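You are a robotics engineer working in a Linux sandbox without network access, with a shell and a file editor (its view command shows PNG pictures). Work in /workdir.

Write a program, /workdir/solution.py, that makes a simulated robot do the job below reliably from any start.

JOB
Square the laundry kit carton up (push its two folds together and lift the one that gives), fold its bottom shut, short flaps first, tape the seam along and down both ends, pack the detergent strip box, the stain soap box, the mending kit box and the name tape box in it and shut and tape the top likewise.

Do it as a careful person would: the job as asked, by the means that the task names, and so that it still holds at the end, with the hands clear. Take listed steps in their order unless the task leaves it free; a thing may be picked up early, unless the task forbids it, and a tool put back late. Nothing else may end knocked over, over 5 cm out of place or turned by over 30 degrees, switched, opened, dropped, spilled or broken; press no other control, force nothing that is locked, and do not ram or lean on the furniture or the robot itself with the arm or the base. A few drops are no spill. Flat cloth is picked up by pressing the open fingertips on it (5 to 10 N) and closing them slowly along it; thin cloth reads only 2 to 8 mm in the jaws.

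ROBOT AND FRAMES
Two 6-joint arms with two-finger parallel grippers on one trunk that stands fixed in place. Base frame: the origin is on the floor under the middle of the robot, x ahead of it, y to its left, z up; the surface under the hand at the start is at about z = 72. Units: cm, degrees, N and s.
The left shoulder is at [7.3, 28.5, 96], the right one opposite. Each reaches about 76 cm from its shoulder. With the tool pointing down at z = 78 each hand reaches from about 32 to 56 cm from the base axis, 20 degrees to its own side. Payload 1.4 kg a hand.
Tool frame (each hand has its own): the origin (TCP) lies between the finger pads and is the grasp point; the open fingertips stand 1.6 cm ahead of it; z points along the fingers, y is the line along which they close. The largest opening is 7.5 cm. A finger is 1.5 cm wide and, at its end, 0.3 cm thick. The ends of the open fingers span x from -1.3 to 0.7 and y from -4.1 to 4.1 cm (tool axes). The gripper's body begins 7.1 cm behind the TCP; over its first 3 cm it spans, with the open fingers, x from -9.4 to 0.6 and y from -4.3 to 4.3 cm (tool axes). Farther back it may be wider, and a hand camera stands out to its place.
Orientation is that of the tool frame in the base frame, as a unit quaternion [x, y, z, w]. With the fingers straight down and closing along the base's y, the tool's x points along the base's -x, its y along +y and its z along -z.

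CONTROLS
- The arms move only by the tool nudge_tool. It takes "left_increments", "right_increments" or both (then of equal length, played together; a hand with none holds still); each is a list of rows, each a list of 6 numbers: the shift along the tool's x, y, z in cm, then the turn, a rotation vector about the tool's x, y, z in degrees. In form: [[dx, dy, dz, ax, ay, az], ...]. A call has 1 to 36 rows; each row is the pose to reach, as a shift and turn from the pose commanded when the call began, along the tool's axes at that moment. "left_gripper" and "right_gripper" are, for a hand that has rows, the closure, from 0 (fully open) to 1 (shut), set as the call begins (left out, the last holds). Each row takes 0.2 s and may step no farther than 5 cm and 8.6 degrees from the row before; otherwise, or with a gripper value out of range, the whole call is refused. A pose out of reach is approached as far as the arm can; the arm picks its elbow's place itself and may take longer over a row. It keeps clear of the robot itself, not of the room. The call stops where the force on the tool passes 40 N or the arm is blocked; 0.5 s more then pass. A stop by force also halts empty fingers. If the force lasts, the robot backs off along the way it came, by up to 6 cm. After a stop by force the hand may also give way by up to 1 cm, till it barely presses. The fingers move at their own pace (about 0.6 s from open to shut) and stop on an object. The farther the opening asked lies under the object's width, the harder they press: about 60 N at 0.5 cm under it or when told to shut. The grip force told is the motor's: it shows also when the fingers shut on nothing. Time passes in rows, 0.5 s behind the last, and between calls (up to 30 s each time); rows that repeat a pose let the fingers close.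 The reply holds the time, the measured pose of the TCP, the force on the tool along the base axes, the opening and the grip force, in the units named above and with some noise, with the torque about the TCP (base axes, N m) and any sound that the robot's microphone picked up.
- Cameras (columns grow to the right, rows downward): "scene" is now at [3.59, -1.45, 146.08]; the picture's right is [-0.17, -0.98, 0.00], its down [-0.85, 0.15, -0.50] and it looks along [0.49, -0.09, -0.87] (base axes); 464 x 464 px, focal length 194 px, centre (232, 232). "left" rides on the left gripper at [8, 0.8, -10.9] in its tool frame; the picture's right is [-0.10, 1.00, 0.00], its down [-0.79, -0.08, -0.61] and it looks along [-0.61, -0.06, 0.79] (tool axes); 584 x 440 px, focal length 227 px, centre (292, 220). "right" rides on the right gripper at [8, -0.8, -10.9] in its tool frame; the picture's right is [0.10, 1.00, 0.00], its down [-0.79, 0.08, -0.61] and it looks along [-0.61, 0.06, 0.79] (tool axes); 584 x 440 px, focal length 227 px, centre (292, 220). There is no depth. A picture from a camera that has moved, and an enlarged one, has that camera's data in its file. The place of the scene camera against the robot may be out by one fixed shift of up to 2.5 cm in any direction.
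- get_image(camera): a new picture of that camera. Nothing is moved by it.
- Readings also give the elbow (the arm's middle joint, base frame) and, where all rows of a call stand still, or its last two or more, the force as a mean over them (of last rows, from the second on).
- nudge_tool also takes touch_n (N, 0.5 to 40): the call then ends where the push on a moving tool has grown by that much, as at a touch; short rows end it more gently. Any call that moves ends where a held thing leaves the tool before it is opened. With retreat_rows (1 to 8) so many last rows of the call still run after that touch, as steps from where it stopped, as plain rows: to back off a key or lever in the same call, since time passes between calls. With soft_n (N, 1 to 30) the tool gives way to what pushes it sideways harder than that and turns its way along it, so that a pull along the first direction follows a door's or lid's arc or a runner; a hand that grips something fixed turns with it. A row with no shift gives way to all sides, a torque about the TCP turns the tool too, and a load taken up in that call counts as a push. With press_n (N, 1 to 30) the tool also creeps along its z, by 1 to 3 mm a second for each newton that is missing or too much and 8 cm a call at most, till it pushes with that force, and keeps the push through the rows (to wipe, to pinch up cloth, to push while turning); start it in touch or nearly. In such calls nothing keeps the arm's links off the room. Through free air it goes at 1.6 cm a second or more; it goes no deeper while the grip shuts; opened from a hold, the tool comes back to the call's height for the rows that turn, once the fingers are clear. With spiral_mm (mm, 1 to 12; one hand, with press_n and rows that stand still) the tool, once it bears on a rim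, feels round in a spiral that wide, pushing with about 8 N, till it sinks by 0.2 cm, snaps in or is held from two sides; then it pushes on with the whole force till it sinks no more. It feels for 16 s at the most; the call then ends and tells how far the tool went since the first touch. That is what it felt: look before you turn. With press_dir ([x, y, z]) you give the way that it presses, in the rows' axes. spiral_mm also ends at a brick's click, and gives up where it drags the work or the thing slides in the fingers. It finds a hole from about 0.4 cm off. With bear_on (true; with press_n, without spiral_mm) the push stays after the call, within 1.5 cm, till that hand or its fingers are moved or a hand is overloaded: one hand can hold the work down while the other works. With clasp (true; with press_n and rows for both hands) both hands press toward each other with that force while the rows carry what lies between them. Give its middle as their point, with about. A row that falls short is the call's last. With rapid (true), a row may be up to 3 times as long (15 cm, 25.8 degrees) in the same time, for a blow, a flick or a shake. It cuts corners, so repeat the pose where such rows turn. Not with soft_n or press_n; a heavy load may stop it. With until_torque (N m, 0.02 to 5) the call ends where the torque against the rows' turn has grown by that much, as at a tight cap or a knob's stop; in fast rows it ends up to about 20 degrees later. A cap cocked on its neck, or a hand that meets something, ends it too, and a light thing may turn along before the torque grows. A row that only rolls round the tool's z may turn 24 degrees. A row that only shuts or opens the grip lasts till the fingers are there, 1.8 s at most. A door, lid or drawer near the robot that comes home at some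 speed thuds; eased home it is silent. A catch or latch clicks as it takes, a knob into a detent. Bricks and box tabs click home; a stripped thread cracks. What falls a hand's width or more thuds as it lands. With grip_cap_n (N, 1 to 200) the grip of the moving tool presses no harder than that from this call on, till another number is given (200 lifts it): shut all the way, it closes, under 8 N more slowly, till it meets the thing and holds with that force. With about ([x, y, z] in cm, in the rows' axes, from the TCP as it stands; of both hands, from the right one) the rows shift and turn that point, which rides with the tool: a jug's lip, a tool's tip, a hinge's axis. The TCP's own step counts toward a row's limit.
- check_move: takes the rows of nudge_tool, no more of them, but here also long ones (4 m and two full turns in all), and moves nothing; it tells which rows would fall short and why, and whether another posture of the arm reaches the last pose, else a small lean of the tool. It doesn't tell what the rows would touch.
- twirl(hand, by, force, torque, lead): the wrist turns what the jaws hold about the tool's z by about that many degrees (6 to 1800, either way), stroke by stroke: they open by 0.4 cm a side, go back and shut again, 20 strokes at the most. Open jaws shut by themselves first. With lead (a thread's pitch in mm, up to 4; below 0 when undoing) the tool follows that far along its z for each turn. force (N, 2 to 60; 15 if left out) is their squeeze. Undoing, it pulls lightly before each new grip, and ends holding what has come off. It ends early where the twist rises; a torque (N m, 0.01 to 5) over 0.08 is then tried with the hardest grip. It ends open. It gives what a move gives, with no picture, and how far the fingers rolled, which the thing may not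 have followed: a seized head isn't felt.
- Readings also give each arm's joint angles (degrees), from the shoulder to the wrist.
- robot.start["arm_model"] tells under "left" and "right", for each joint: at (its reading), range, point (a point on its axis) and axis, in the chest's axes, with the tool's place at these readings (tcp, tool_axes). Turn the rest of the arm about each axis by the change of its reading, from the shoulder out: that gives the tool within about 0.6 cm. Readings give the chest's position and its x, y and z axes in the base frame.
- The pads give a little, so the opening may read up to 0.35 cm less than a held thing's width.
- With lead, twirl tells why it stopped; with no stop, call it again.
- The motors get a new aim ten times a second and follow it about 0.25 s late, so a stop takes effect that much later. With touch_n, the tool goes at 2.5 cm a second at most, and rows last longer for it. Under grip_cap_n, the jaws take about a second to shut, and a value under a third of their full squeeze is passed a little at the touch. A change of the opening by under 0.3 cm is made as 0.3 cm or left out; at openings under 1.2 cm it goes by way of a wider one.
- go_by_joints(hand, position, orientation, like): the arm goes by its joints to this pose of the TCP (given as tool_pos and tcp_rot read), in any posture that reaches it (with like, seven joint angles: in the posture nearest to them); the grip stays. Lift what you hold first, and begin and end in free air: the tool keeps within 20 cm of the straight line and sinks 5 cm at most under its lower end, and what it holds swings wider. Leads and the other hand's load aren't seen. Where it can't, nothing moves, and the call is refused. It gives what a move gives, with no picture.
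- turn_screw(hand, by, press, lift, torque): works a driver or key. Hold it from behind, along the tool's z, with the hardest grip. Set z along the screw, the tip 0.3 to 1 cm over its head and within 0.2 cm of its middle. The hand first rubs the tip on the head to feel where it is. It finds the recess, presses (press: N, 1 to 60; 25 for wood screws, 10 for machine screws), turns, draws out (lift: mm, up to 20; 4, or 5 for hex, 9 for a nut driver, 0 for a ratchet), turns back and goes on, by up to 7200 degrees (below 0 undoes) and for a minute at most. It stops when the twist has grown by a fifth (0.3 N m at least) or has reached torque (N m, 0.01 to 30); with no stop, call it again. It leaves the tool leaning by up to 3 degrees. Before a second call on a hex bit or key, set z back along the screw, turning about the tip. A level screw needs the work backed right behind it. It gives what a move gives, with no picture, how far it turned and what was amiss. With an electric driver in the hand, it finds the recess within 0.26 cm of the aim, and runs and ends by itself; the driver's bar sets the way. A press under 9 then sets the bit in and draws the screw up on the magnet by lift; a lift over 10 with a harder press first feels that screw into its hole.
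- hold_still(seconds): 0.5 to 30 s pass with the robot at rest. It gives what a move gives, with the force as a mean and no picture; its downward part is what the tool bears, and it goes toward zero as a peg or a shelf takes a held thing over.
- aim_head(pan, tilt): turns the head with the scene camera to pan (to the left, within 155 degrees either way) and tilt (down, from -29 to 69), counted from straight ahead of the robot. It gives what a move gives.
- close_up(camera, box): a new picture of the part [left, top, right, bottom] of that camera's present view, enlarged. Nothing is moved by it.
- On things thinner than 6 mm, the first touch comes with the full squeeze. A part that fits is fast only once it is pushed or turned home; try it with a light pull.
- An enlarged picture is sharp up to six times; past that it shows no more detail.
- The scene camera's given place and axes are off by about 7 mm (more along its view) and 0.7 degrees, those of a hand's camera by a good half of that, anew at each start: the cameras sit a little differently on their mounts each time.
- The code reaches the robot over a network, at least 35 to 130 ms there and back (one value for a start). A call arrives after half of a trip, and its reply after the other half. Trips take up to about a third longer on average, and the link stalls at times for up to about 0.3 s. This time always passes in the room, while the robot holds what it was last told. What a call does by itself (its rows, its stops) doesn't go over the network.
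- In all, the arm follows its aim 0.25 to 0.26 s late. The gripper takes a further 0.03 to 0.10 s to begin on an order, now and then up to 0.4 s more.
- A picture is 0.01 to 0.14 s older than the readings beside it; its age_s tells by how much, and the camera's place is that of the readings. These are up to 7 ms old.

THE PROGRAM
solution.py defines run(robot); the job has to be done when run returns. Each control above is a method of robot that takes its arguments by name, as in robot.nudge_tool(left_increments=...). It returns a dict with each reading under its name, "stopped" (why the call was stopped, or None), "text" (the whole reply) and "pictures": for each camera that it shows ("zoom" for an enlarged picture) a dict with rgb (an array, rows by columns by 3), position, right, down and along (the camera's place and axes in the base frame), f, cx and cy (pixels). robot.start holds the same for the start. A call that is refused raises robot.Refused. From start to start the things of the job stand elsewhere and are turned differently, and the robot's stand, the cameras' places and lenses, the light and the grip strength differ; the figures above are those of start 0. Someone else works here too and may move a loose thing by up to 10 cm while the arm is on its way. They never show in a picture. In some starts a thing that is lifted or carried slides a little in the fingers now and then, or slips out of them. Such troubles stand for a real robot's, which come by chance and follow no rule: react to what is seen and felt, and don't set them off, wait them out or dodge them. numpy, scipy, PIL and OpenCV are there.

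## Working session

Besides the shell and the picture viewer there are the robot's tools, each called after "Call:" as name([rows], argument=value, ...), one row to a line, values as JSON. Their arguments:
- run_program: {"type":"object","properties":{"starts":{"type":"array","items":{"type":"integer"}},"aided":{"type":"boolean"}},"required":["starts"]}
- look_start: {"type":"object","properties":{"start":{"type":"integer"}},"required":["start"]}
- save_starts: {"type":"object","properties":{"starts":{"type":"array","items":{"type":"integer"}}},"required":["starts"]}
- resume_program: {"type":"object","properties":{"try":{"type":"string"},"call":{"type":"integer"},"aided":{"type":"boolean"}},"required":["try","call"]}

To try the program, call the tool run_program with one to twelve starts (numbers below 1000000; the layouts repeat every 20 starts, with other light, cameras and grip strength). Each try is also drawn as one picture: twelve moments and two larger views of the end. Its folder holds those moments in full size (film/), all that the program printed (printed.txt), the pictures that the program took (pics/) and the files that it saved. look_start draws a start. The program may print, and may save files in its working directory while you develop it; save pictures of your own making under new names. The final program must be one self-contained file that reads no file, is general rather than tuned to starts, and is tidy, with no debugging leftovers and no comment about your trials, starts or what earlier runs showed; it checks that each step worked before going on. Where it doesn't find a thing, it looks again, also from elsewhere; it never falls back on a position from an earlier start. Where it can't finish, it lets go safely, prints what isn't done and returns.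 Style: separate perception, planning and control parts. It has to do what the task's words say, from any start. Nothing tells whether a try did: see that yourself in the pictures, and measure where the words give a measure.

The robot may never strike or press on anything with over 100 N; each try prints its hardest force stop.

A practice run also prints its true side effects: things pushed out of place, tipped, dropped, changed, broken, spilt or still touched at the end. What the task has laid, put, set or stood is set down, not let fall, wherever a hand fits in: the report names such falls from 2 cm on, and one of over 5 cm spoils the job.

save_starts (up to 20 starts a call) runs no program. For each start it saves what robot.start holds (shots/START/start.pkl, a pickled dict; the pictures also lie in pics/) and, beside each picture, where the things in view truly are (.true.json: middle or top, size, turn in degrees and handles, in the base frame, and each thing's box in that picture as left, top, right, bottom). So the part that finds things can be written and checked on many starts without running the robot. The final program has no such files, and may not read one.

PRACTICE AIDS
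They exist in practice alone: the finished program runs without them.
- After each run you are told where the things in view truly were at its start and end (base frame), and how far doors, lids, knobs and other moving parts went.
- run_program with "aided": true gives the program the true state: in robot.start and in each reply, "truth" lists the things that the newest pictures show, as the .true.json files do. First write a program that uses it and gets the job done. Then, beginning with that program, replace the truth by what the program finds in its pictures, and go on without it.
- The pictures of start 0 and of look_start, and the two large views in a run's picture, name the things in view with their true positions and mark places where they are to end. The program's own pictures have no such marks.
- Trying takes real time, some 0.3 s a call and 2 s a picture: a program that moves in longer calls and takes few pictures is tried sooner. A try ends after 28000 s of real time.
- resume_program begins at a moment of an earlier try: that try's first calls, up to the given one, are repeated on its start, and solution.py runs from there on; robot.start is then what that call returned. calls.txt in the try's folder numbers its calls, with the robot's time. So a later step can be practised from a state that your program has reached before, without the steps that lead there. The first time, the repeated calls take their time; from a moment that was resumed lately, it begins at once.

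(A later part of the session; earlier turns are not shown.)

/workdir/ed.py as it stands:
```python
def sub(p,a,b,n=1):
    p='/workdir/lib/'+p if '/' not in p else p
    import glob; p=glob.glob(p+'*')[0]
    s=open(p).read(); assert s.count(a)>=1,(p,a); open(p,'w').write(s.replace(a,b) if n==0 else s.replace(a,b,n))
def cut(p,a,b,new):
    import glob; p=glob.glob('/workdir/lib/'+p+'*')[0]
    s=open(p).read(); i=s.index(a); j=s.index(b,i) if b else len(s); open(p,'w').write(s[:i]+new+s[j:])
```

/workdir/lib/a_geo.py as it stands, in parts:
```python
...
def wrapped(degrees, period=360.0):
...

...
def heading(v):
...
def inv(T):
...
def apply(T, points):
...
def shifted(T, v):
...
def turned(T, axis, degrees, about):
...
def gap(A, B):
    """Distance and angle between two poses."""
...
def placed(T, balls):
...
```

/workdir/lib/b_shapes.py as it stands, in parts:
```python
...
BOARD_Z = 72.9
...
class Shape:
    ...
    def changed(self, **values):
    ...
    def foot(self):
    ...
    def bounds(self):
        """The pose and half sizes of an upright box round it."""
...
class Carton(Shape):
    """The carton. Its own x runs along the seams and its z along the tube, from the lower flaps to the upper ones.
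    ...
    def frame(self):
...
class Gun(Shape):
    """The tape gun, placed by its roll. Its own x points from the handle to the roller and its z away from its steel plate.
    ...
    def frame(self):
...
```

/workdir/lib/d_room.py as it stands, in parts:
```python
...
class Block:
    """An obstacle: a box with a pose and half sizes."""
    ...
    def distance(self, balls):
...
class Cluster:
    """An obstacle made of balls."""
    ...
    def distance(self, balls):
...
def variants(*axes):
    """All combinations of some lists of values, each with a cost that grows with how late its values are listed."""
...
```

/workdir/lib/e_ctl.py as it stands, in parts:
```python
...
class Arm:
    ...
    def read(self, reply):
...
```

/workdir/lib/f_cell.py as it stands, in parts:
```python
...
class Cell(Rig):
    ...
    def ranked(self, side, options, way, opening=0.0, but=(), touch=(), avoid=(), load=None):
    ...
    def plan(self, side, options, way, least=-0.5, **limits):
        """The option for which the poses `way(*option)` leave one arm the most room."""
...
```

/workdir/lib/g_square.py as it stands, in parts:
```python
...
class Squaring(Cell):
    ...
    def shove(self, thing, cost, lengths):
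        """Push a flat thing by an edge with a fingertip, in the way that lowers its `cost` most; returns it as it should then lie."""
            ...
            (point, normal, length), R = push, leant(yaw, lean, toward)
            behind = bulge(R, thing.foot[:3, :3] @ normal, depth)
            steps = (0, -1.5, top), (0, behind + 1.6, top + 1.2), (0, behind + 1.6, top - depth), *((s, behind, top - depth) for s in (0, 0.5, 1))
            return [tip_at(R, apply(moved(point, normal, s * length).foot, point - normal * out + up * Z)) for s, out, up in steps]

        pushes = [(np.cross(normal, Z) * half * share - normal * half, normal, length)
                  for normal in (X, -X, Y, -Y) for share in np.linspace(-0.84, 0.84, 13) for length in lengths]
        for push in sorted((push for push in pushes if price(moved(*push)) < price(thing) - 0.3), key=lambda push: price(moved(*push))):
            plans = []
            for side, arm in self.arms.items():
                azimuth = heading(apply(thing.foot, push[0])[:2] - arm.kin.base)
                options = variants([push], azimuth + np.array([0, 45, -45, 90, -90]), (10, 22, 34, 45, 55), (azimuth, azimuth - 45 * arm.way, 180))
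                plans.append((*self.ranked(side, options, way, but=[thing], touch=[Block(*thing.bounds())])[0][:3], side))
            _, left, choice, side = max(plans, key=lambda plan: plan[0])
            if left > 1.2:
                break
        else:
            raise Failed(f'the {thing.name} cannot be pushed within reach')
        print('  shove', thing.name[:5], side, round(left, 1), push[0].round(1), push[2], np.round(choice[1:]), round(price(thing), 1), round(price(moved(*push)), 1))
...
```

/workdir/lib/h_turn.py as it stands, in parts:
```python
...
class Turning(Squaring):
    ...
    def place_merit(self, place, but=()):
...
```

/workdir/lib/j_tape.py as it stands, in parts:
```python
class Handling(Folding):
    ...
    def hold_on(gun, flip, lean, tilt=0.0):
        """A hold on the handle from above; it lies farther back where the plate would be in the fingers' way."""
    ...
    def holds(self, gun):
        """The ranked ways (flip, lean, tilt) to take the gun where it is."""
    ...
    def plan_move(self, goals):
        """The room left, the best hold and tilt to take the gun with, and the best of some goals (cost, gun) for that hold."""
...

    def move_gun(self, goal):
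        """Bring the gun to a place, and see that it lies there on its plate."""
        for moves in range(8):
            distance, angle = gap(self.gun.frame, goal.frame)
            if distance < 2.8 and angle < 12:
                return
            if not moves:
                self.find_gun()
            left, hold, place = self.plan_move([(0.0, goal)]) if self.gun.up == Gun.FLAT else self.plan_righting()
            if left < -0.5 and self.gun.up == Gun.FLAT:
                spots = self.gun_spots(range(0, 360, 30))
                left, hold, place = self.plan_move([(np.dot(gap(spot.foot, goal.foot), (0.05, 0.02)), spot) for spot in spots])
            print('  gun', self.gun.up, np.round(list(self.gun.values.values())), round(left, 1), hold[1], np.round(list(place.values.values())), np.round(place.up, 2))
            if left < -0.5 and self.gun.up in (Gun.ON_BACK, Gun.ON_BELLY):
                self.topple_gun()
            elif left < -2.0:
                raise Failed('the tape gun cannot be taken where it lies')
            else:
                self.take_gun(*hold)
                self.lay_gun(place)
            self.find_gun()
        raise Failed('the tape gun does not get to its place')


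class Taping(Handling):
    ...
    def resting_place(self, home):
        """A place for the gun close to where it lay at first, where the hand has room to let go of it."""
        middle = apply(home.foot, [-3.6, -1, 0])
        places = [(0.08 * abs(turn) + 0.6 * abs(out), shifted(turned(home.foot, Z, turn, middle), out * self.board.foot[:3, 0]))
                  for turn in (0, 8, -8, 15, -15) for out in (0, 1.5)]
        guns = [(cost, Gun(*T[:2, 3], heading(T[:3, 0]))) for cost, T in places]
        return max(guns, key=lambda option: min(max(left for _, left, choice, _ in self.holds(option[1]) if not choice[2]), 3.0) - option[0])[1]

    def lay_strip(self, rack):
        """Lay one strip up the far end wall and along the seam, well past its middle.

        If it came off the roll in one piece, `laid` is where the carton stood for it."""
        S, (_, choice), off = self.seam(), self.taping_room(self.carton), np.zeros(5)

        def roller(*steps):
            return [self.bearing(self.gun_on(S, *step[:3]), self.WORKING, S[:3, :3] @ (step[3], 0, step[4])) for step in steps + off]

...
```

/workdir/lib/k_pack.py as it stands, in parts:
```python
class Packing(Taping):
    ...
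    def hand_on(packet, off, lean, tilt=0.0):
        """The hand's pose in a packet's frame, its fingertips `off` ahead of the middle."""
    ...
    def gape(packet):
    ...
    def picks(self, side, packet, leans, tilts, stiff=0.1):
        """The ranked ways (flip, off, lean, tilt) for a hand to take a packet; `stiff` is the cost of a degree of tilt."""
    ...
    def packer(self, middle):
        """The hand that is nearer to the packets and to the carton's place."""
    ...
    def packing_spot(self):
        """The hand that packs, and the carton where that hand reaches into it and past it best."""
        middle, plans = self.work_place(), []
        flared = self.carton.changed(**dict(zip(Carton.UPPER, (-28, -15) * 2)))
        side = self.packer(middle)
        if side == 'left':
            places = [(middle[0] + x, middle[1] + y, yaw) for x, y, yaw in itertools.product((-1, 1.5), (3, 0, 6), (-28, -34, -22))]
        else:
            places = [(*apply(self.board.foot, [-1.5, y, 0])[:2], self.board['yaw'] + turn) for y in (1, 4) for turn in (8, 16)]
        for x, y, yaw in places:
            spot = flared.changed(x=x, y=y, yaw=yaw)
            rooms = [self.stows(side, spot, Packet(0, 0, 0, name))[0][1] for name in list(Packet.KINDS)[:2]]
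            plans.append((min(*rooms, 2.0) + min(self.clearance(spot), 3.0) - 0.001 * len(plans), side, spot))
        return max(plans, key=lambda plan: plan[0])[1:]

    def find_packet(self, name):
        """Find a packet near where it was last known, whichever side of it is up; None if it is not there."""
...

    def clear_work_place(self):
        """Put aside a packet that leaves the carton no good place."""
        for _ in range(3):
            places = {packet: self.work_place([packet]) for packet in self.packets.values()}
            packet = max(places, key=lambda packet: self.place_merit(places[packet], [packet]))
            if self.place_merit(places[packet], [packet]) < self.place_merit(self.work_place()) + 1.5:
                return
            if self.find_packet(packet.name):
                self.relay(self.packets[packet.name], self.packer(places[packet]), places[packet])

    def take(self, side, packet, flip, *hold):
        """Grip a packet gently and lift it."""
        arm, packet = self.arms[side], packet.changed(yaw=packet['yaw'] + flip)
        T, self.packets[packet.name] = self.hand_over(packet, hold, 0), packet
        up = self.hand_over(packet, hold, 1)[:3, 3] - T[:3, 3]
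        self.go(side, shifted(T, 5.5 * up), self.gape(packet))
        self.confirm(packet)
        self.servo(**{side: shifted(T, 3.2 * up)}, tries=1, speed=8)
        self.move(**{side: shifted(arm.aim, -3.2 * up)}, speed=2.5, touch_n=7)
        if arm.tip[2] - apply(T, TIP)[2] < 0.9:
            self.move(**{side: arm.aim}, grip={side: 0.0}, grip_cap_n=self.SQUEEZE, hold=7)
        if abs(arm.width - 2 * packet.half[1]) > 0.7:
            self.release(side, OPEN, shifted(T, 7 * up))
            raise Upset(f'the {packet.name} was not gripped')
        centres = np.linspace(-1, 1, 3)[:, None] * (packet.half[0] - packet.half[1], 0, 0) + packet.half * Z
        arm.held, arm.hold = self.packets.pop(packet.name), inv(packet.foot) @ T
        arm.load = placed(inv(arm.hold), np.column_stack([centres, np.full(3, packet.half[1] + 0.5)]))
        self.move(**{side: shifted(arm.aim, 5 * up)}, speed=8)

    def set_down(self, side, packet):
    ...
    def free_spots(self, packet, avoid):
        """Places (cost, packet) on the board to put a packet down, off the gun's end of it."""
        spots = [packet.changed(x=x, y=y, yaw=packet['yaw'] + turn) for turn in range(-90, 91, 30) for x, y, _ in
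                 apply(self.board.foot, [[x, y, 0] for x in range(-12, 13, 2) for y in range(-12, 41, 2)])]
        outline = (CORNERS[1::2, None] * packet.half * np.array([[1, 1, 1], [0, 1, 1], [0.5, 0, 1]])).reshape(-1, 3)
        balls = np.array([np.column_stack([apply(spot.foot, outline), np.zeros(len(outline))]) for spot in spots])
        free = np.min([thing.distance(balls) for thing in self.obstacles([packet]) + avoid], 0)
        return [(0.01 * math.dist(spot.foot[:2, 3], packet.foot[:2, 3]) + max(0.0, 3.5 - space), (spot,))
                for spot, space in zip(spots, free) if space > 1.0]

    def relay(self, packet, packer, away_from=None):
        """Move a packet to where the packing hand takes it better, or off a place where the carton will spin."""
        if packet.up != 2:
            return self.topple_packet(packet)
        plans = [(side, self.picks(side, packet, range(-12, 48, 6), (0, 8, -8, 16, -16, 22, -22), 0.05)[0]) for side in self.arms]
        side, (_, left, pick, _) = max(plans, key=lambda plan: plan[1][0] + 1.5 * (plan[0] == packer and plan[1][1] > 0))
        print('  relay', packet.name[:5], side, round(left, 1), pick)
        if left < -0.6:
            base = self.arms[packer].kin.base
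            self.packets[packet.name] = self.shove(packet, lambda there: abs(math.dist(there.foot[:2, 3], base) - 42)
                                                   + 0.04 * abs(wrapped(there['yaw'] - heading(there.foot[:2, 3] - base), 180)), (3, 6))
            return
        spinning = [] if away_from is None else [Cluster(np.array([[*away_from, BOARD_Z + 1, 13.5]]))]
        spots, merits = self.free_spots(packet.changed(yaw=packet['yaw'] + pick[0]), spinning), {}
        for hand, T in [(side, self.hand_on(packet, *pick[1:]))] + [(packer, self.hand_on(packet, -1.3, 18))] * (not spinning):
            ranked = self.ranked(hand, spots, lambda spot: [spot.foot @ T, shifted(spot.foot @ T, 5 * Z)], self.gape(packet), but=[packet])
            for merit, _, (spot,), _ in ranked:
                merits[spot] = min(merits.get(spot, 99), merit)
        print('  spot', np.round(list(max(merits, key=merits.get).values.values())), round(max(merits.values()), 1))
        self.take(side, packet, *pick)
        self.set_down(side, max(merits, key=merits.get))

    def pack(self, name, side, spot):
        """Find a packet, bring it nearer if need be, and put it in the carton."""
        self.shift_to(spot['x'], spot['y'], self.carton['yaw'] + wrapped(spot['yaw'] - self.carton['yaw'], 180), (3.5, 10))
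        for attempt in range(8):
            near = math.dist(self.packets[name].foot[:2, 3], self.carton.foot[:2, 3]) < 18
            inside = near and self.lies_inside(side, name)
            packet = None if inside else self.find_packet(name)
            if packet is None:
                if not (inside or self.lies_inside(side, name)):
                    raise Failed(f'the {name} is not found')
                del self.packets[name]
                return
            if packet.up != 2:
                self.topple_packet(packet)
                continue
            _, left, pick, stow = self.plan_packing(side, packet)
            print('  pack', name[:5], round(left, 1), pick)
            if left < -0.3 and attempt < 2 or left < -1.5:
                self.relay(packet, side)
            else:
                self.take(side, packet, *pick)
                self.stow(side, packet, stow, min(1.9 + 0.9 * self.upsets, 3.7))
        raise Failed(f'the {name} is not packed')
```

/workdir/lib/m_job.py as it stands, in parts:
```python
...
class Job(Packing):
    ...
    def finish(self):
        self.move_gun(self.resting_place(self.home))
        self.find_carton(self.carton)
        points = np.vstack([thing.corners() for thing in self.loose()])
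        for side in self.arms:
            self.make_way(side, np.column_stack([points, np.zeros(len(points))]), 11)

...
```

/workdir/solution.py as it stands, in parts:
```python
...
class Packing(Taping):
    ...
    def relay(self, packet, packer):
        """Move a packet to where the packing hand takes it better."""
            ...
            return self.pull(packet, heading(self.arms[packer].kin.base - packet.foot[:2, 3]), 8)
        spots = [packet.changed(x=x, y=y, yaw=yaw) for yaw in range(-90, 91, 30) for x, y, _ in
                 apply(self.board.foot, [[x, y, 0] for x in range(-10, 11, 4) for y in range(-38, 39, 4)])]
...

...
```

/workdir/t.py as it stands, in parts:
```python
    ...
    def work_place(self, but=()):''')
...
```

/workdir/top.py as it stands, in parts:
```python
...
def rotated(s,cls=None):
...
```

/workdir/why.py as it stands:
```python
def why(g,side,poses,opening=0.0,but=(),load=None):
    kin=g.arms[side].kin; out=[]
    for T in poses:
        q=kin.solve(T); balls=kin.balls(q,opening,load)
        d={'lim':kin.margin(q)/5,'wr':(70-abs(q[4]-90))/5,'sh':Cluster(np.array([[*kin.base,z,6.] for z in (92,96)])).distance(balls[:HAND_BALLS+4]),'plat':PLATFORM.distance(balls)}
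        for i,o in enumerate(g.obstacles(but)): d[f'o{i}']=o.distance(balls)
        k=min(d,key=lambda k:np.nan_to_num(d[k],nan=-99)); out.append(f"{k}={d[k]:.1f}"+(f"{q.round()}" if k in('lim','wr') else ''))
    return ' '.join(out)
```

```bash
cd /workdir && cat > t5.py <<'E'
exec(open('/workdir/t_flat.py').read().split("if __name__")[0]); exec(open('why.py').read())
for s in (0,9,10):
    g=rotated(s); home=g.gun; g.carton=Carton(36,-15,-58,'upright',**dict.fromkeys(Carton.UPPER,90)); g.packets={}
    print(s,np.round(list(home.values.values())),[(round(l,1),c) for m,l,c,q in g.holds(home)[:5]])
    for turn in (0,8,15,22):
      for out in (0,1.5,3):
        T=shifted(turned(home.foot,Z,turn,apply(home.foot,[-3.6,-1,0])),out*g.board.foot[:3,0]); gun=Gun(*T[:2,3],heading(T[:3,0]))
        r=[]
        for flip in (0,180):
          for lean in (10,25,-5,-20,40):
            hold=g.hold_on(gun,flip,lean); P=[gun.frame@hold,shifted(gun.frame@hold,6*Z)]
            l=g.ranked('right',variants(),lambda:P,5.0,but=[g.gun],load=placed(inv(hold),Gun.BALLS))[0][1]
            r.append((round(l,1),flip,lean,why(g,'right',P,5.0,[g.gun],placed(inv(hold),Gun.BALLS))))
        print('  ',turn,out,*max(r))
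E
python3 t5.py
```

```text
0 [  8. -53. -47.] [(np.float64(2.2), (0, -20, 12)), (np.float64(0.9), (0, -20, 0)), (np.float64(2.7), (0, -20, 24)), (np.float64(1.8), (0, -5, 24)), (np.float64(0.1), (0, -5, 12))]
   0 0 0.4 0 -20 plat=0.9 plat=0.4
   0 1.5 0.5 0 -20 plat=2.0 plat=0.5
   0 3 1.1 0 -20 o2=1.8 plat=1.1
   8 0 0.7 0 -20 plat=2.0 plat=0.7
   8 1.5 1.5 0 -20 o2=2.0 plat=1.5
   8 3 1.0 0 -5 o2=1.0 o2=2.3
   15 0 1.8 0 -20 o2=2.6 plat=1.8
   15 1.5 1.2 0 -5 o2=1.2 plat=2.7
   15 3 -0.2 180 25 o2=-0.2 lim=-0.2[-95.   8. 138.  46. 112. 119.]
   22 0 2.6 0 -5 o2=2.6 plat=3.1
   22 1.5 1.2 180 25 o2=1.2 lim=1.9[-98.   5. 140.  42. 114. 109.]
   22 3 -0.3 180 25 o2=-0.3 lim=1.2[-95.   8. 138.  44. 113. 112.]
9 [ 11. -54. -45.] [(np.float64(3.4), (0, -5, 24)), (np.float64(2.2), (0, -20, 12)), (np.float64(3.2), (0, -20, 24)), (np.float64(1.3), (0, -20, 0)), (np.float64(1.6), (0, -5, 12))]
   0 0 0.7 0 -20 plat=2.3 plat=0.7
   0 1.5 1.4 0 -20 o2=3.2 plat=1.4
   0 3 1.8 0 -5 o2=1.8 plat=2.2
   8 0 1.8 0 -20 o2=3.3 plat=1.8
   8 1.5 2.0 0 -5 o2=2.0 plat=2.7
   8 3 1.0 0 10 o2=1.0 plat=2.0
   15 0 2.6 0 -5 o2=2.6 plat=3.1
   15 1.5 1.2 180 10 o2=1.2 plat=1.3
   15 3 -0.2 180 10 o2=-0.2 lim=1.4[-99.   3. 142.  38.  99. 111.]
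   22 0 2.6 0 40 o2=2.6 plat=2.6
   22 1.5 1.2 0 40 o2=1.2 o2=2.9
   22 3 -0.3 180 25 o2=-0.3 lim=0.4[-89.  10. 135.  46. 113. 116.]
10 [ 12. -53. -44.] [(np.float64(2.2), (0, -20, 12)), (np.float64(3.1), (0, -20, 24)), (np.float64(1.3), (0, -20, 0)), (np.float64(2.9), (0, -5, 24)), (np.float64(1.0), (0, -5, 12))]
   0 0 0.5 0 -20 plat=1.6 plat=0.5
   0 1.5 0.9 0 -20 plat=2.6 plat=0.9
   0 3 1.7 0 -20 o2=1.8 plat=1.7
   8 0 1.3 0 -20 plat=2.8 plat=1.3
   8 1.5 2.0 0 -20 o2=2.0 plat=2.2
   8 3 1.0 0 10 o2=1.0 plat=1.5
   15 0 2.6 0 -20 o2=2.6 plat=2.6
   15 1.5 1.2 0 10 o2=1.2 plat=2.2
   15 3 -0.2 0 40 o2=-0.2 plat=1.0
   22 0 2.6 0 10 o2=2.6 plat=3.0
   22 1.5 1.2 0 40 o2=1.2 plat=2.4
   22 3 -0.3 180 25 o2=-0.3 lim=0.2[-87.   9. 136.  46. 113. 117.]
```

```bash
cd /workdir && cat > e1.py <<'E'
from ed import *
cut('k_',"    def clear_work_place(self):","    def take(",'''    def clear_work_place(self):
        """Put the packets aside if they leave the carton no good place."""
        place = self.work_place(self.packets.values())
        if self.place_merit(self.work_place()) > self.place_merit(place, self.packets.values()) - 1.5:
            return
        for name in 2 * list(self.packets)[::-1]:
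            if Block(*self.packets[name].bounds()).distance(np.array([[*place, BOARD_Z + 1, 14.0]])) < 0 and self.find_packet(name):
                self.relay(self.packets[name], self.packer(place), place)

''')
sub('k_',"for y in (1, 4) for turn in (8, 16)]","for y in (0.5, 2) for turn in (6, 12)]")
sub('j_',"""        plans = []
        for merit, left, choice, _ in self.holds(self.gun)[:8]:
""","""        plans, untilted = [], {option[2][:2]: option for option in self.holds(self.gun)[::-1]}
        for merit, left, choice, _ in untilted.values():
""")
cut('j_',"        places = [(0.08 * abs(turn)","    def lay_strip(",'''        places = [(0.06 * abs(turn) + 0.6 * abs(out), shifted(turned(home.foot, Z, turn, middle), out * self.board.foot[:3, 0]))
                  for turn in (0, 8, -8, 14, -14, 19, -19) for out in (0, 1.5)]
        guns = [(cost, Gun(*T[:2, 3], heading(T[:3, 0]))) for cost, T in places]
        return max(guns, key=lambda option: min(self.plan_move([(0.0, option[1])])[0], 3.0) - option[0])[1]

''')
sub('j_',"def move_gun(self, goal):","def move_gun(self, goal, askew=12.0):")
sub('j_',"if distance < 2.8 and angle < 12:","if distance < 2.8 and angle < askew:")
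sub('m_',"        self.move_gun(self.resting_place(self.home))\n","        place = self.resting_place(self.home)\n        self.move_gun(place, min(12.0, 27 - gap(place.frame, self.home.frame)[1]))\n")
E
python3 e1.py; time python3 t3.py "(0,9,10)"
```

```text
== 0
  relay mendi right 3.6 (0, 1.3, 0, -8)
  spot [ 59. -16. 113.] -2.6
  relay deter right 1.0 (0, 0, 42, -16)
  spot [51. -2. 43.] -0.9
  shove carto right 1.2 [-7.8 12.8  0. ] 6.5 [ 86.  55. 180.] 11.4 2.8
  bring [3.5 1.6 0. ] 14 -0.2
  shove carto right 1.3 [-10.4  12.8   0. ] 2.5 [ 83.  45. 180.] 2.8 1.9
  bring [4.9 2.  0. ] 20 1.1
  stand right 1.7 [ 3. 35. -1. 44.] [-80.  37. -22.] 1.8
  place [ 34. -15.] [-6.  12.5] 1.8
  tape [ 34. -15.] -58 3.4 rack [ 24. -45.  41.]
  gun (0, 0, 1) [  8. -53. -47.] 2.2 12 [ 24. -45.  41.] [0 0 1]
[-39:4.0]c[-90:3.8]c[-90:3.8]c
  fill right [ 29. -25.] -41.0 dete 1.6 stai -99.0   relay stain right 3.8 (0, 0, 24, -16)
  spot [ 48.  -7. 102.] 3.9
stai 1.6 mend 1.9 name 3.8 
  tape [ 38. -13.] -66 2.2 [-47:0.1]c[-90:0.3]c[-90:4.0]c
  home [ 1.2 19. ]
  gun (0, 0, 1) [ 24. -45.  41.] 2.1 0 [  9. -52. -28.] [0 0 1]
== 9
  relay mendi right 0.6 (180, 0, 6, 0)
  spot [ 53. -11. 281.] -0.2
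  shove carto right 1.6 [-7.8 12.8  0. ] 6.5 [ 79.  45. 180.] 9.9 4.5
  bring [3.5 1.6 0. ] 14 -0.9
  shove carto right 2.6 [  7.8 -12.8   0. ] 2.5 [46. 10.  1.] 4.5 1.5
  bring [1.9 1.1 0. ] 20 3.0
  stand right 1.0 [ 3. 35. -1. 44.] [-80.  39. -21.] 1.5
  place [ 35. -15.] [-6.  12.5] 1.9
  tape [ 35. -15.] -58 3.7 rack [ 20. -47.  27.]
  gun (0, 0, 1) [ 11. -54. -45.] 1.1 24 [ 20. -47.  27.] [0 0 1]
[-39:3.4]c[-90:4.0]c[-90:4.0]c
  fill right [ 30. -27.] -33.0 dete 2.2 stai -99.0   relay stain right 4.0 (180, -1.3, 30, -16)
  spot [42. -6. 15.] 1.6
stai 2.1 mend 3.6 name 3.8 
  tape [ 39. -13.] -66 2.4 [-47:-0.4][-33:4.0]c[-14:4.0]c[-90:-0.0][-63:3.5]c[-58:4.0]c[-58:-1.7][-41:4.0]c[-18:3.5]c
  home [ 0.9 14. ]
  gun (0, 0, 1) [ 20. -47.  27.] 2.6 0 [ 11. -53. -31.] [0 0 1]
== 10
  shove carto right 1.8 [-7.8 12.8  0. ] 6.5 [ 82.  45. 180.] 11.4 5.0
  bring [3.5 1.6 0. ] 14 0.7
  shove carto left 4.0 [18.6  8.9  0. ] 2.5 [-51.  10. -51.] 5.0 1.0
  bring [4. 0. 0.] 20 2.8
  stand right 1.6 [ 3. 35. -1. 44.] [-80.  39. -22.] 1.8
  place [ 35. -17.] [-4.5 10. ] 3.3
  tape [ 35. -17.] -58 3.4 rack [ 27. -44.  44.]
  gun (0, 0, 1) [ 12. -53. -44.] 2.2 12 [ 27. -44.  44.] [0 0 1]
[-39:3.2]c[-90:3.8]c[-90:3.6]c
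  fill right [ 31. -25.] -38.0 dete 1.5 stai -99.0   relay stain right 3.0 (180, -1.3, 36, 22)
  spot [ 55. -11. 328.] 2.9
stai 1.6 mend 1.9 name 3.8 
  tape [ 39. -12.] -66 2.5 [-47:-0.2][-33:4.0]c[-14:3.9]c[-90:0.5]c[-90:3.0]c
  home [ 1.2 19. ]
  gun (0, 0, 1) [ 27. -44.  44.] 2.6 0 [ 12. -52. -25.] [0 0 1]
real	0m34.723s
user	0m34.712s
sys	0m0.120s
```

```bash
cd /workdir && cat > e1.py <<'E'
from ed import *
cut('k_',"        plans = [(side, self.picks(side, packet, range(-12, 48, 6)","    def pack(",'''        picks = {(side, option[2][0], option[2][2] // 12): option for side in self.arms
                 for option in self.picks(side, packet, range(-12, 48, 6), (0, 8, -8, 16, -16, 22, -22), 0.05)[::-1] if option[1] > -0.6}
        if not picks:
            base = self.arms[packer].kin.base
            self.packets[packet.name] = self.shove(packet, lambda there: abs(math.dist(there.foot[:2, 3], base) - 42)
                                                   + 0.04 * abs(wrapped(there['yaw'] - heading(there.foot[:2, 3] - base), 180)), (3, 6))
            return

        def merits(side, spots, *hold):
            T = self.hand_on(packet, *hold)
            ranked = self.ranked(side, spots, lambda spot: [spot.foot @ T, shifted(spot.foot @ T, 5 * Z)], self.gape(packet), but=[packet])
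            return {spot: merit for merit, _, (spot,), _ in ranked}

        spots = self.free_spots(packet, [] if away_from is None else [Cluster(np.array([[*away_from, BOARD_Z + 1, 13.5]]))])
        handy, plans = {} if away_from is not None else merits(packer, spots, -1.3, 18), []
        for (side, *_), (merit, _, pick, _) in picks.items():
            for spot, put in merits(side, spots, *pick[1:]).items():
                plans.append((min(merit, put, handy.get(spot, 9)) + 0.2 * (merit + put) + 0.7 * (side == packer), side, pick, spot))
        best, side, pick, spot = max(plans, key=lambda plan: plan[0])
        print('  relay', packet.name[:5], side, round(best, 1), pick, np.round(list(spot.values.values())))
        self.take(side, packet, *pick)
        self.set_down(side, spot)

''')
sub('k_',"""        spots = [packet.changed(x=x, y=y, yaw=packet['yaw'] + turn) for turn in range(-90, 91, 30) for x, y, _ in""","""        spots = [packet.changed(x=x, y=y, yaw=yaw) for yaw in range(-90, 91, 30) for x, y, _ in""")
E
python3 e1.py; time python3 t3.py "(0,9,10)" | grep -v -e shove -e bring -e gun -e home -e '^\['
```

```text
== 0
  relay mendi left 3.0 (180, -1.3, 30, 8) [ 43.   1. -30.]
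  relay deter right 1.5 (0, 0, 36, -16) [ 58. -18.  30.]
  stand right 0.7 [ 3. 35. -1. 44.] [-80.  38. -22.] 1.0
  place [ 34. -15.] [-6.  12.5] 1.8
  tape [ 34. -15.] -58 3.4 rack [ 24. -45.  41.]
  fill right [ 29. -25.] -41.0 dete 1.3 stai -99.0   relay stain right 5.3 (0, 0, 30, -16) [55. -9.  0.]
stai 1.5 mend 3.5 name 3.8 
  tape [ 38. -13.] -66 2.2 [-47:0.1]c[-90:0.3]c[-90:4.0]c
== 9
  relay mendi right 1.8 (0, 0, 36, 0) [64. -8. 30.]
  stand right 1.0 [ 3. 35. -1. 44.] [-80.  39. -21.] 1.6
  place [ 36. -16.] [-4.5 12.5] 3.4
  tape [ 36. -16.] -58 3.3 rack [ 20. -47.  27.]
  fill right [ 30. -27.] -33.0 dete 2.2 stai -99.0   relay stain right 5.3 (180, 0, 36, -16) [50. -8.  0.]
stai 2.1 mend 1.2 name 3.8 
  tape [ 39. -13.] -66 2.4 [-47:-0.9][-33:4.0]c[-14:4.0]c[-90:-0.0][-63:3.5]c[-58:4.0]c[-58:-1.7][-41:4.0]c[-18:3.5]c
== 10
  stand right 1.6 [ 3. 35. -1. 44.] [-80.  39. -22.] 1.8
  place [ 35. -17.] [-4.5 10. ] 3.3
  tape [ 35. -17.] -58 3.4 rack [ 27. -44.  44.]
  fill right [ 31. -25.] -38.0 dete 1.5 stai -99.0   relay stain right 3.3 (180, -1.3, 36, 22) [ 55. -14. -60.]
stai 1.6 mend 1.9 name 3.8 
  tape [ 39. -12.] -66 2.5 [-47:-0.2][-33:4.0]c[-14:3.9]c[-90:0.5]c[-90:3.0]c
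real	0m33.676s
user	0m33.728s
sys	0m0.120s
```

```bash
cd /workdir && cat > e1.py <<'E'
from ed import *
sub('k_',"""        handy, plans = {} if away_from is not None else merits(packer, spots, -1.3, 18), []
""","""        handy, plans = merits(packer, spots, -1.3, 18), []
        if away_from is not None:
            handy = {spot: 16 - 0.25 * math.dist(spot.foot[:2, 3], self.arms[packer].kin.base) for spot in handy}
""")
sub('k_',"handy.get(spot, 9)","handy[spot]")
E
python3 e1.py; python3 t3.py "(0,9)" | grep -e relay -e dete; ./mkj x4
```

```text
  relay mendi left 3.0 (180, -1.3, 30, 8) [ 43.   1. -30.]
  relay deter right 1.5 (0, 0, 36, -16) [ 58. -18.  30.]
  fill right [ 29. -25.] -41.0 dete 1.3 stai -99.0   relay stain right 5.3 (0, 0, 30, -16) [55. -9.  0.]
  relay mendi right 1.8 (0, 0, 36, 0) [62. -8. 30.]
  fill right [ 30. -27.] -33.0 dete 1.3 stai -99.0   relay stain right 5.0 (180, -1.3, 30, -16) [ 47. -11. -30.]
```

Call:
run_program(starts=[20,29,30,39,36], aided=true)

```text
start 20: the program ran to its end; ended at 299 s after 150 calls; force stops 0; side effects: none; picture: runs/130_start20/film.png
truly, at the start (base frame, cm): laundry kit carton middle [34.5, -21.4, 73.1], turned -137.0 degrees; detergent strip box middle [51.0, -18.0, 74.3], turned -47.0 degrees; laundry kit carton inside top [31.5, -18.1, 80.7], turned -137.0 degrees; stain soap box middle [59.0, -6.1, 74.4], turned 102.0 degrees; mending kit box middle [43.9, -6.5, 74.0], turned 53.0 degrees; name tape box middle [51.1, 6.4, 74.1], turned 61.0 degrees; laundry kit carton left bottom flap middle [31.3, -12.8, 73.7], turned to 0.0 degrees (shut 90.0, open 0.0); laundry kit carton front bottom flap middle [28.4, -14.9, 73.1], turned to 0.0 degrees (shut 90.0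, open 0.0); laundry kit carton back wall middle [23.6, -31.6, 74.0], turned to 178.0 degrees (shut 90.0, open 0.0); black work board middle [29.0, -27.9, 72.4], turned -137.0 degrees; laundry kit carton back top flap middle [29.7, -38.1, 74.0], turned to 0.0 degrees (shut 90.0, open 0.0); laundry kit carton back bottom flap middle [17.5, -25.2, 74.0], turned to 0.0 degrees (shut 90.0, open 0.0); laundry kit carton left wall middle [37.1, -19.0, 73.7], turned to 2.0 degrees (shut 90.0, open 0.0); laundry kit carton front top flap middle [40.6, -27.8, 73.1], turned to 0.0 degrees (shut 90.0, open 0.0); laundry kit carton left top flap middle [42.9, -25.1, 73.7], turned to 0.0 degrees (shut 90.0, open 0.0); carton leaflet middle [55.5, -48.4, 85.3], turned -142.0 degrees
truly, at the end (base frame, cm): laundry kit carton middle [32.9, -20.8, 73.1], turned -117.0 degrees; detergent strip box middle [57.7, -17.4, 74.3], turned 32.0 degrees; laundry kit carton inside top [28.9, -18.8, 80.8], turned -117.0 degrees; stain soap box middle [59.0, -6.1, 74.4], turned 102.0 degrees; mending kit box middle [43.0, 1.2, 74.0], turned 154.0 degrees; name tape box middle [51.1, 6.4, 74.1], turned 61.0 degrees; laundry kit carton back wall middle [26.1, -34.2, 74.0], turned to 178.0 degrees (shut 90.0, open 0.0); laundry kit carton back top flap middle [34.1, -38.2, 74.0], turned to 0.2 degrees (shut 90.0, open 0.0); laundry kit carton right top flap middle [32.1, -41.2, 73.3], turned to 0.2 degrees (shut 90.0, open 0.0); laundry kit carton back bottom flap middle [18.2, -30.2, 74.0], turned to -0.3 degrees (shut 90.0, open 0.0); black work board middle [29.0, -27.9, 72.4], turned -137.0 degrees; laundry kit carton front top flap middle [40.8, -24.8, 73.1], turned to 0.2 degrees (shut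 90.0, open 0.0); laundry kit carton left wall middle [34.5, -17.7, 73.7], turned to 2.0 degrees (shut 90.0, open 0.0); laundry kit carton front bottom flap middle [24.9, -16.8, 73.1], turned to -0.2 degrees (shut 90.0, open 0.0); laundry kit carton left top flap middle [42.0, -21.5, 73.7], turned to 0.2 degrees (shut 90.0, open 0.0); laundry kit carton left bottom flap middle [26.9, -13.9, 73.7], turned to 0.6 degrees (shut 90.0, open 0.0)
truly, parts that move: laundry kit carton left bottom flap turns from 90 (shut) to 0 (open) degrees: 0 at the start, 0 to 0.6 on the way, 0.6 at the end; laundry kit carton front bottom flap turns from 90 (shut) to 0 (open) degrees: 0 at the start, -0.2 to 0 on the way, -0.2 at the end; laundry kit carton back wall turns from 90 (shut) to 0 (open) degrees: 178 at the start, 176.8 to 178 on the way, 178 at the end; laundry kit carton back top flap turns from 90 (shut) to 0 (open) degrees: 0 at the start, 0 to 0.4 on the way, 0.2 at the end; laundry kit carton back bottom flap turns from 90 (shut) to 0 (open) degrees: 0 at the start, -0.3 to 0.5 on the way, -0.3 at the end; laundry kit carton left wall turns from 90 (shut) to 0 (open) degrees: 2 at the start, 2 to 3.2 on the way, 2 at the end; laundry kit carton front top flap turns from 90 (shut) to 0 (open) degrees: 0 at the start, 0 to 0.2 on the way, 0.2 at the end; laundry kit carton left top flap turns from 90 (shut) to 0 (open) degrees: 0 at the start, 0 to 0.2 on the way, 0.2 at the end
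#149 296s square | 28,-28/61 2,0,0,0,0 thud
Stopped: the carton cannot be pushed within reach. Not done: square the carton up; stand it on its top flaps; fold the bottom shut; tape the bottom; t

start 29: the program ran to its end; ended at 466 s after 262 calls; force stops 0; side effects: none; picture: runs/130_start29/film.png
truly, at the start (base frame, cm): detergent strip box middle [61.3, -19.2, 74.3], turned -7.0 degrees; laundry kit carton inside top [32.6, -18.3, 80.7], turned -135.0 degrees; stain soap box middle [55.6, 2.4, 74.4], turned -75.0 degrees; mending kit box middle [40.7, -3.8, 74.0], turned 131.0 degrees; name tape box middle [45.0, 4.0, 74.1], turned -138.0 degrees; laundry kit carton back wall middle [25.2, -32.1, 74.0], turned to 178.0 degrees (shut 90.0, open 0.0); black work board middle [30.5, -28.2, 72.4], turned -135.0 degrees; laundry kit carton left bottom flap middle [32.3, -13.0, 73.7], turned to 0.0 degrees (shut 90.0, open 0.0); laundry kit carton back bottom flap middle [18.9, -25.8, 74.0], turned to 0.0 degrees (shut 90.0, open 0.0); laundry kit carton back top flap middle [31.5, -38.3, 74.0], turned to 0.0 degrees (shut 90.0, open 0.0); laundry kit carton left wall middle [38.3, -19.0, 73.7], turned to 2.0 degrees (shut 90.0, open 0.0); laundry kit carton front bottom flap middle [29.5, -15.2, 73.1], turned to 0.0 degrees (shut 90.0, open 0.0); laundry kit carton front top flap middle [42.1, -27.7, 73.1], turned to 0.0 degrees (shut 90.0, open 0.0); laundry kit carton left top flap middle [44.3, -25.0, 73.7], turned to 0.0 degrees (shut 90.0, open 0.0); carton leaflet middle [50.9, -55.4, 85.3], turned -144.0 degrees; red tape gun middle [7.5, -51.8, 75.8], turned -45.0 degrees
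truly, at the end (base frame, cm): laundry kit carton middle [32.8, -20.4, 73.1], turned -115.0 degrees; detergent strip box middle [61.3, -19.2, 74.3], turned -7.0 degrees; laundry kit carton inside top [28.8, -18.6, 80.7], turned -115.0 degrees; stain soap box middle [55.6, 2.4, 74.4], turned -75.0 degrees; mending kit box middle [54.0, -9.6, 74.0], turned -60.0 degrees; name tape box middle [45.0, 4.0, 74.1], turned -138.0 degrees; laundry kit carton back wall middle [26.5, -34.0, 74.8], turned to 174.8 degrees (shut 90.0, open 0.0); laundry kit carton back bottom flap middle [18.5, -30.3, 74.8], turned to 0.3 degrees (shut 90.0, open 0.0); laundry kit carton back top flap middle [34.6, -37.7, 74.8], turned to 0.1 degrees (shut 90.0, open 0.0); laundry kit carton right top flap middle [32.8, -40.8, 73.8], turned to 0.2 degrees (shut 90.0, open 0.0); black work board middle [30.5, -28.2, 72.4], turned -135.0 degrees; laundry kit carton front bottom flap middle [24.8, -16.7, 73.1], turned to 0.7 degrees (shut 90.0, open 0.0); laundry kit carton front top flap middle [40.9, -24.2, 73.1], turned to 0.4 degrees (shut 90.0, open 0.0); laundry kit carton left wall middle [34.3, -17.2, 74.1], turned to 5.2 degrees (shut 90.0, open 0.0); laundry kit carton left bottom flap middle [26.6, -13.7, 74.2], turned to -0.7 degrees (shut 90.0, open 0.0); red tape gun middle [7.5, -51.8, 75.8], turned -45.0 degrees
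truly, parts that move: laundry kit carton back wall turns from 90 (shut) to 0 (open) degrees: 178 at the start, 169.3 to 178 on the way, 174.8 at the end; laundry kit carton left bottom flap turns from 90 (shut) to 0 (open) degrees: 0 at the start, -1.1 to 0 on the way, -0.7 at the end; laundry kit carton back bottom flap turns from 90 (shut) to 0 (open) degrees: 0 at the start, 0 to 0.5 on the way, 0.3 at the end; laundry kit carton back top flap turns from 90 (shut) to 0 (open) degrees: 0 at the start, 0 to 0.1 on the way, 0.1 at the end; laundry kit carton left wall turns from 90 (shut) to 0 (open) degrees: 2 at the start, 2 to 10.7 on the way, 5.2 at the end; laundry kit carton front bottom flap turns from 90 (shut) to 0 (open) degrees: 0 at the start, 0 to 1 on the way, 0.7 at the end; laundry kit carton front top flap turns from 90 (shut) to 0 (open) degrees: 0 at the start, 0 to 0.6 on the way, 0.4 at the end; laundry kit carton left top flap turns from 90 (shut) to 0 (open) degrees: 0 at the start, -0.2 to 0 on the way, -0.1 at the end
#261 463s square Lw=5 | 30,-27/66 5,0,0,0,0 
Stopped: the carton is not squared up. Not done: square the carton up; stand it on its top flaps; fold the bottom shut; tape the bottom; turn the cart

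start 30: the program ran to its end; ended at 301 s after 143 calls; force stops 0; side effects: none; picture: runs/130_start30/film.png
truly, at the start (base frame, cm): detergent strip box middle [59.0, -16.4, 74.3], turned 22.0 degrees; laundry kit carton inside top [32.9, -17.1, 80.7], turned -134.0 degrees; stain soap box middle [67.4, -7.0, 74.4], turned 148.0 degrees; mending kit box middle [48.9, -1.2, 74.0], turned -131.0 degrees; name tape box middle [44.9, 5.5, 74.1], turned -137.0 degrees; laundry kit carton back top flap middle [32.1, -37.1, 74.0], turned to 0.0 degrees (shut 90.0, open 0.0); laundry kit carton front top flap middle [42.5, -26.3, 73.1], turned to 0.0 degrees (shut 90.0, open 0.0); laundry kit carton left top flap middle [44.7, -23.5, 73.7], turned to 0.0 degrees (shut 90.0, open 0.0); black work board middle [30.9, -27.0, 72.4], turned -134.0 degrees; laundry kit carton back wall middle [25.7, -30.9, 74.0], turned to 178.0 degrees (shut 90.0, open 0.0); laundry kit carton left wall middle [38.5, -17.6, 73.7], turned to 2.0 degrees (shut 90.0, open 0.0); laundry kit carton left bottom flap middle [32.4, -11.7, 73.7], turned to 0.0 degrees (shut 90.0, open 0.0); laundry kit carton front bottom flap middle [29.7, -14.0, 73.1], turned to 0.0 degrees (shut 90.0, open 0.0); laundry kit carton back bottom flap middle [19.3, -24.8, 74.0], turned to 0.0 degrees (shut 90.0, open 0.0); carton leaflet middle [62.2, -46.7, 85.3], turned -133.0 degrees; red tape gun middle [8.2, -50.9, 75.8], turned -44.0 degrees
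truly, at the end (base frame, cm): laundry kit carton middle [33.8, -22.5, 73.1], turned -120.0 degrees; detergent strip box middle [59.0, -16.4, 74.3], turned 22.0 degrees; laundry kit carton inside top [29.9, -20.3, 80.7], turned -120.0 degrees; stain soap box middle [67.4, -7.0, 74.4], turned 148.0 degrees; mending kit box middle [48.9, -1.2, 74.0], turned -131.0 degrees; name tape box middle [44.9, 5.5, 74.1], turned -137.0 degrees; red tape gun middle [8.2, -50.9, 75.8], turned -44.0 degrees; laundry kit carton right wall middle [24.6, -38.6, 73.3], turned to 2.0 degrees (shut 90.0, open 0.0); laundry kit carton right bottom flap middle [17.2, -34.4, 73.3], turned to -0.1 degrees (shut 90.0, open 0.0); laundry kit carton back wall middle [26.3, -35.5, 74.0], turned to 178.0 degrees (shut 90.0, open 0.0); laundry kit carton back bottom flap middle [18.6, -31.1, 74.0], turned to 0.5 degrees (shut 90.0, open 0.0); laundry kit carton back top flap middle [34.1, -39.9, 74.0], turned to 0.0 degrees (shut 90.0, open 0.0); laundry kit carton left bottom flap middle [28.1, -15.3, 73.7], turned to 0.4 degrees (shut 90.0, open 0.0); laundry kit carton left wall middle [35.5, -19.5, 73.7], turned to 2.0 degrees (shut 90.0, open 0.0); laundry kit carton front bottom flap middle [26.0, -18.1, 73.1], turned to -0.0 degrees (shut 90.0, open 0.0); black work board middle [30.9, -27.0, 72.4], turned -134.0 degrees
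truly, parts that move: laundry kit carton back top flap turns from 90 (shut) to 0 (open) degrees: 0 at the start, 0 to 0 on the way, 0 at the end; laundry kit carton front top flap turns from 90 (shut) to 0 (open) degrees: 0 at the start, 0 to 0 on the way, 0 at the end; laundry kit carton left top flap turns from 90 (shut) to 0 (open) degrees: 0 at the start, 0 to 0 on the way, 0 at the end; laundry kit carton back wall turns from 90 (shut) to 0 (open) degrees: 178 at the start, 178 to 178 on the way, 178 at the end; laundry kit carton left wall turns from 90 (shut) to 0 (open) degrees: 2 at the start, 2 to 2 on the way, 2 at the end; laundry kit carton left bottom flap turns from 90 (shut) to 0 (open) degrees: 0 at the start, 0 to 0.4 on the way, 0.4 at the end; laundry kit carton front bottom flap turns from 90 (shut) to 0 (open) degrees: 0 at the start, 0 to 0 on the way, -0 at the end; laundry kit carton back bottom flap turns from 90 (shut) to 0 (open) degrees: 0 at the start, 0 to 0.5 on the way, 0.5 at the end
#142 300s square | 30,-30/59 2,0,0,0,0 
Stopped: the left hand cannot reach where it is needed. Not done: square the carton up; stand it on its top flaps; fold the bottom shut; tape the bott

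start 39: the program ran to its end; ended at 573 s after 268 calls; force stops 1, the hardest at 40 N; side effects: none; picture: runs/130_start39/film.png
truly, at the start (base frame, cm): laundry kit carton middle [34.8, 6.2, 73.1], turned -92.0 degrees; detergent strip box middle [55.0, 28.0, 74.2], turned -47.0 degrees; laundry kit carton inside top [30.3, 6.4, 80.7], turned -92.0 degrees; stain soap box middle [40.4, 27.3, 74.4], turned 95.0 degrees; mending kit box middle [31.7, 28.9, 74.0], turned -89.0 degrees; name tape box middle [24.3, 31.2, 74.1], turned -95.0 degrees; laundry kit carton back bottom flap middle [25.3, -8.4, 74.0], turned to 0.0 degrees (shut 90.0, open 0.0); laundry kit carton front bottom flap middle [25.9, 6.6, 73.1], turned to 0.0 degrees (shut 90.0, open 0.0); laundry kit carton left bottom flap middle [26.5, 10.1, 73.7], turned to 0.0 degrees (shut 90.0, open 0.0); laundry kit carton back wall middle [34.2, -8.8, 74.0], turned to 178.0 degrees (shut 90.0, open 0.0); black work board middle [35.4, -2.3, 72.4], turned -92.0 degrees; laundry kit carton left wall middle [34.9, 9.7, 73.7], turned to 2.0 degrees (shut 90.0, open 0.0); laundry kit carton back top flap middle [43.0, -9.2, 74.0], turned to 0.0 degrees (shut 90.0, open 0.0); laundry kit carton front top flap middle [43.7, 5.8, 73.1], turned to 0.0 degrees (shut 90.0, open 0.0); laundry kit carton left top flap middle [43.4, 9.4, 73.7], turned to 0.0 degrees (shut 90.0, open 0.0); red tape gun middle [34.4, -35.3, 75.8], turned -2.0 degrees
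truly, at the end (base frame, cm): laundry kit carton middle [39.4, 1.6, 85.5], turned 128.0 degrees; detergent strip box middle [55.1, 28.0, 74.1], turned -47.0 degrees; laundry kit carton inside top [33.4, -3.1, 90.0], turned 128.0 degrees; stain soap box middle [40.4, 27.3, 74.4], turned 95.0 degrees; mending kit box middle [31.7, 28.9, 74.0], turned -89.0 degrees; name tape box middle [24.3, 31.2, 74.1], turned -95.0 degrees; laundry kit carton right bottom flap middle [28.5, 2.9, 89.6], turned to 99.3 degrees (shut 90.0, open 0.0); laundry kit carton front bottom flap middle [37.0, -0.3, 92.9], turned to 53.3 degrees (shut 90.0, open 0.0); laundry kit carton right wall middle [26.3, 6.0, 85.5], turned to 87.4 degrees (shut 90.0, open 0.0); laundry kit carton back bottom flap middle [29.3, -5.4, 92.9], turned to 53.3 degrees (shut 90.0, open 0.0); red tape gun middle [52.4, -22.9, 75.8], turned 151.0 degrees; laundry kit carton left wall middle [40.0, -11.7, 85.5], turned to 87.4 degrees (shut 90.0, open 0.0); laundry kit carton left bottom flap middle [37.9, -8.6, 89.6], turned to 99.8 degrees (shut 90.0, open 0.0); laundry kit carton back wall middle [26.9, -7.3, 85.5], turned to 92.6 degrees (shut 90.0, open 0.0); laundry kit carton right top flap middle [26.3, 6.0, 77.1], turned to 0.0 degrees (shut 90.0, open 0.0); laundry kit carton left top flap middle [40.0, -11.7, 77.1], turned to 0.4 degrees (shut 90.0, open 0.0)
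truly, parts that move: laundry kit carton back bottom flap turns from 90 (shut) to 0 (open) degrees: 0 at the start, -41 to 90.6 on the way, 53.3 at the end; laundry kit carton front bottom flap turns from 90 (shut) to 0 (open) degrees: 0 at the start, -34.8 to 90.6 on the way, 53.3 at the end; laundry kit carton left bottom flap turns from 90 (shut) to 0 (open) degrees: 0 at the start, 0 to 164.3 on the way, 99.8 at the end; laundry kit carton back wall turns from 90 (shut) to 0 (open) degrees: 178 at the start, 45.3 to 178 on the way, 92.6 at the end; laundry kit carton left wall turns from 90 (shut) to 0 (open) degrees: 2 at the start, 2 to 134.7 on the way, 87.4 at the end; laundry kit carton back top flap turns from 90 (shut) to 0 (open) degrees: 0 at the start, -0.7 to 0.7 on the way, -0 at the end; laundry kit carton front top flap turns from 90 (shut) to 0 (open) degrees: 0 at the start, 0 to 1.8 on the way, 0.7 at the end; laundry kit carton left top flap turns from 90 (shut) to 0 (open) degrees: 0 at the start, 0 to 0.4 on the way, 0.4 at the end
#267 570s tape_e 33,-3,86/-53 Lw=87 | 37,-8/-51 90,90,90,90,90 thud
Stopped: the tape gun cannot be taken where it lies. Not done: tape the bottom; turn the carton over; pack the four boxes; fold the top shut; tape the

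start 36: the program ran to its end; ended at 329 s after 184 calls; force stops 0; side effects: none; picture: runs/130_start36/film.png
truly, at the start (base frame, cm): laundry kit carton middle [38.6, -5.7, 73.1], turned -73.0 degrees; detergent strip box middle [50.6, 13.1, 74.3], turned -179.0 degrees; laundry kit carton inside top [34.3, -6.9, 80.7], turned -73.0 degrees; stain soap box middle [44.6, 23.1, 74.4], turned 128.0 degrees; mending kit box middle [30.4, 25.0, 74.0], turned 115.0 degrees; name tape box middle [29.9, 12.9, 74.1], turned -91.0 degrees; laundry kit carton left bottom flap middle [29.5, -4.7, 73.7], turned to 0.0 degrees (shut 90.0, open 0.0); laundry kit carton front bottom flap middle [30.1, -8.2, 73.1], turned to 0.0 degrees (shut 90.0, open 0.0); laundry kit carton left wall middle [37.6, -2.3, 73.7], turned to 2.0 degrees (shut 90.0, open 0.0); black work board middle [36.7, -17.0, 72.4], turned -88.0 degrees; laundry kit carton back bottom flap middle [34.4, -22.6, 74.0], turned to 0.0 degrees (shut 90.0, open 0.0); laundry kit carton left top flap middle [45.7, 0.2, 73.7], turned to 0.0 degrees (shut 90.0, open 0.0); laundry kit carton back wall middle [42.9, -20.0, 74.0], turned to 178.0 degrees (shut 90.0, open 0.0); laundry kit carton front top flap middle [47.1, -3.1, 73.1], turned to 0.0 degrees (shut 90.0, open 0.0); laundry kit carton right bottom flap middle [35.8, -25.8, 73.3], turned to -0.0 degrees (shut 90.0, open 0.0); laundry kit carton back top flap middle [51.4, -17.5, 74.0], turned to 0.0 degrees (shut 90.0, open 0.0)
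truly, at the end (base frame, cm): laundry kit carton middle [35.8, -3.7, 73.1], turned -70.0 degrees; detergent strip box middle [50.6, 13.1, 74.3], turned -179.0 degrees; laundry kit carton inside top [31.6, -5.3, 80.7], turned -70.0 degrees; stain soap box middle [44.6, 23.1, 74.4], turned 128.0 degrees; mending kit box middle [30.4, 25.0, 74.0], turned 115.0 degrees; name tape box middle [28.7, 15.4, 74.1], turned -90.0 degrees; laundry kit carton left bottom flap middle [26.6, -3.4, 73.7], turned to 0.0 degrees (shut 90.0, open 0.0); laundry kit carton front bottom flap middle [27.5, -6.8, 73.1], turned to 0.2 degrees (shut 90.0, open 0.0); laundry kit carton left wall middle [34.6, -0.4, 73.7], turned to 2.0 degrees (shut 90.0, open 0.0); laundry kit carton left top flap middle [42.5, 2.5, 73.7], turned to -0.1 degrees (shut 90.0, open 0.0); laundry kit carton front top flap middle [44.1, -0.6, 73.1], turned to 0.5 degrees (shut 90.0, open 0.0); black work board middle [36.7, -17.0, 72.4], turned -88.0 degrees; laundry kit carton back bottom flap middle [32.7, -20.9, 74.0], turned to 0.1 degrees (shut 90.0, open 0.0); laundry kit carton back wall middle [41.0, -17.8, 74.0], turned to 178.0 degrees (shut 90.0, open 0.0); laundry kit carton right bottom flap middle [34.3, -24.0, 73.3], turned to 0.1 degrees (shut 90.0, open 0.0); laundry kit carton right wall middle [42.2, -21.1, 73.3], turned to 2.0 degrees (shut 90.0, open 0.0)
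truly, parts that move: laundry kit carton left bottom flap turns from 90 (shut) to 0 (open) degrees: 0 at the start, 0 to 0 on the way, 0 at the end; laundry kit carton front bottom flap turns from 90 (shut) to 0 (open) degrees: 0 at the start, 0 to 0.2 on the way, 0.2 at the end; laundry kit carton left wall turns from 90 (shut) to 0 (open) degrees: 2 at the start, 2 to 2.2 on the way, 2 at the end; laundry kit carton back bottom flap turns from 90 (shut) to 0 (open) degrees: 0 at the start, 0 to 0.1 on the way, 0.1 at the end; laundry kit carton left top flap turns from 90 (shut) to 0 (open) degrees: 0 at the start, -0.1 to 0 on the way, -0.1 at the end; laundry kit carton back wall turns from 90 (shut) to 0 (open) degrees: 178 at the start, 177.8 to 178 on the way, 178 at the end; laundry kit carton front top flap turns from 90 (shut) to 0 (open) degrees: 0 at the start, 0 to 0.5 on the way, 0.5 at the end; laundry kit carton right bottom flap turns from 90 (shut) to 0 (open) degrees: -0 at the start, -0 to 0.1 on the way, 0.1 at the end
#183 326s square | 39,-10/-69 2,0,0,0,0 
Stopped: the carton is not squared up. Not done: square the carton up; stand it on its top flaps; fold the bottom shut; tape the bottom; turn the cart
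```

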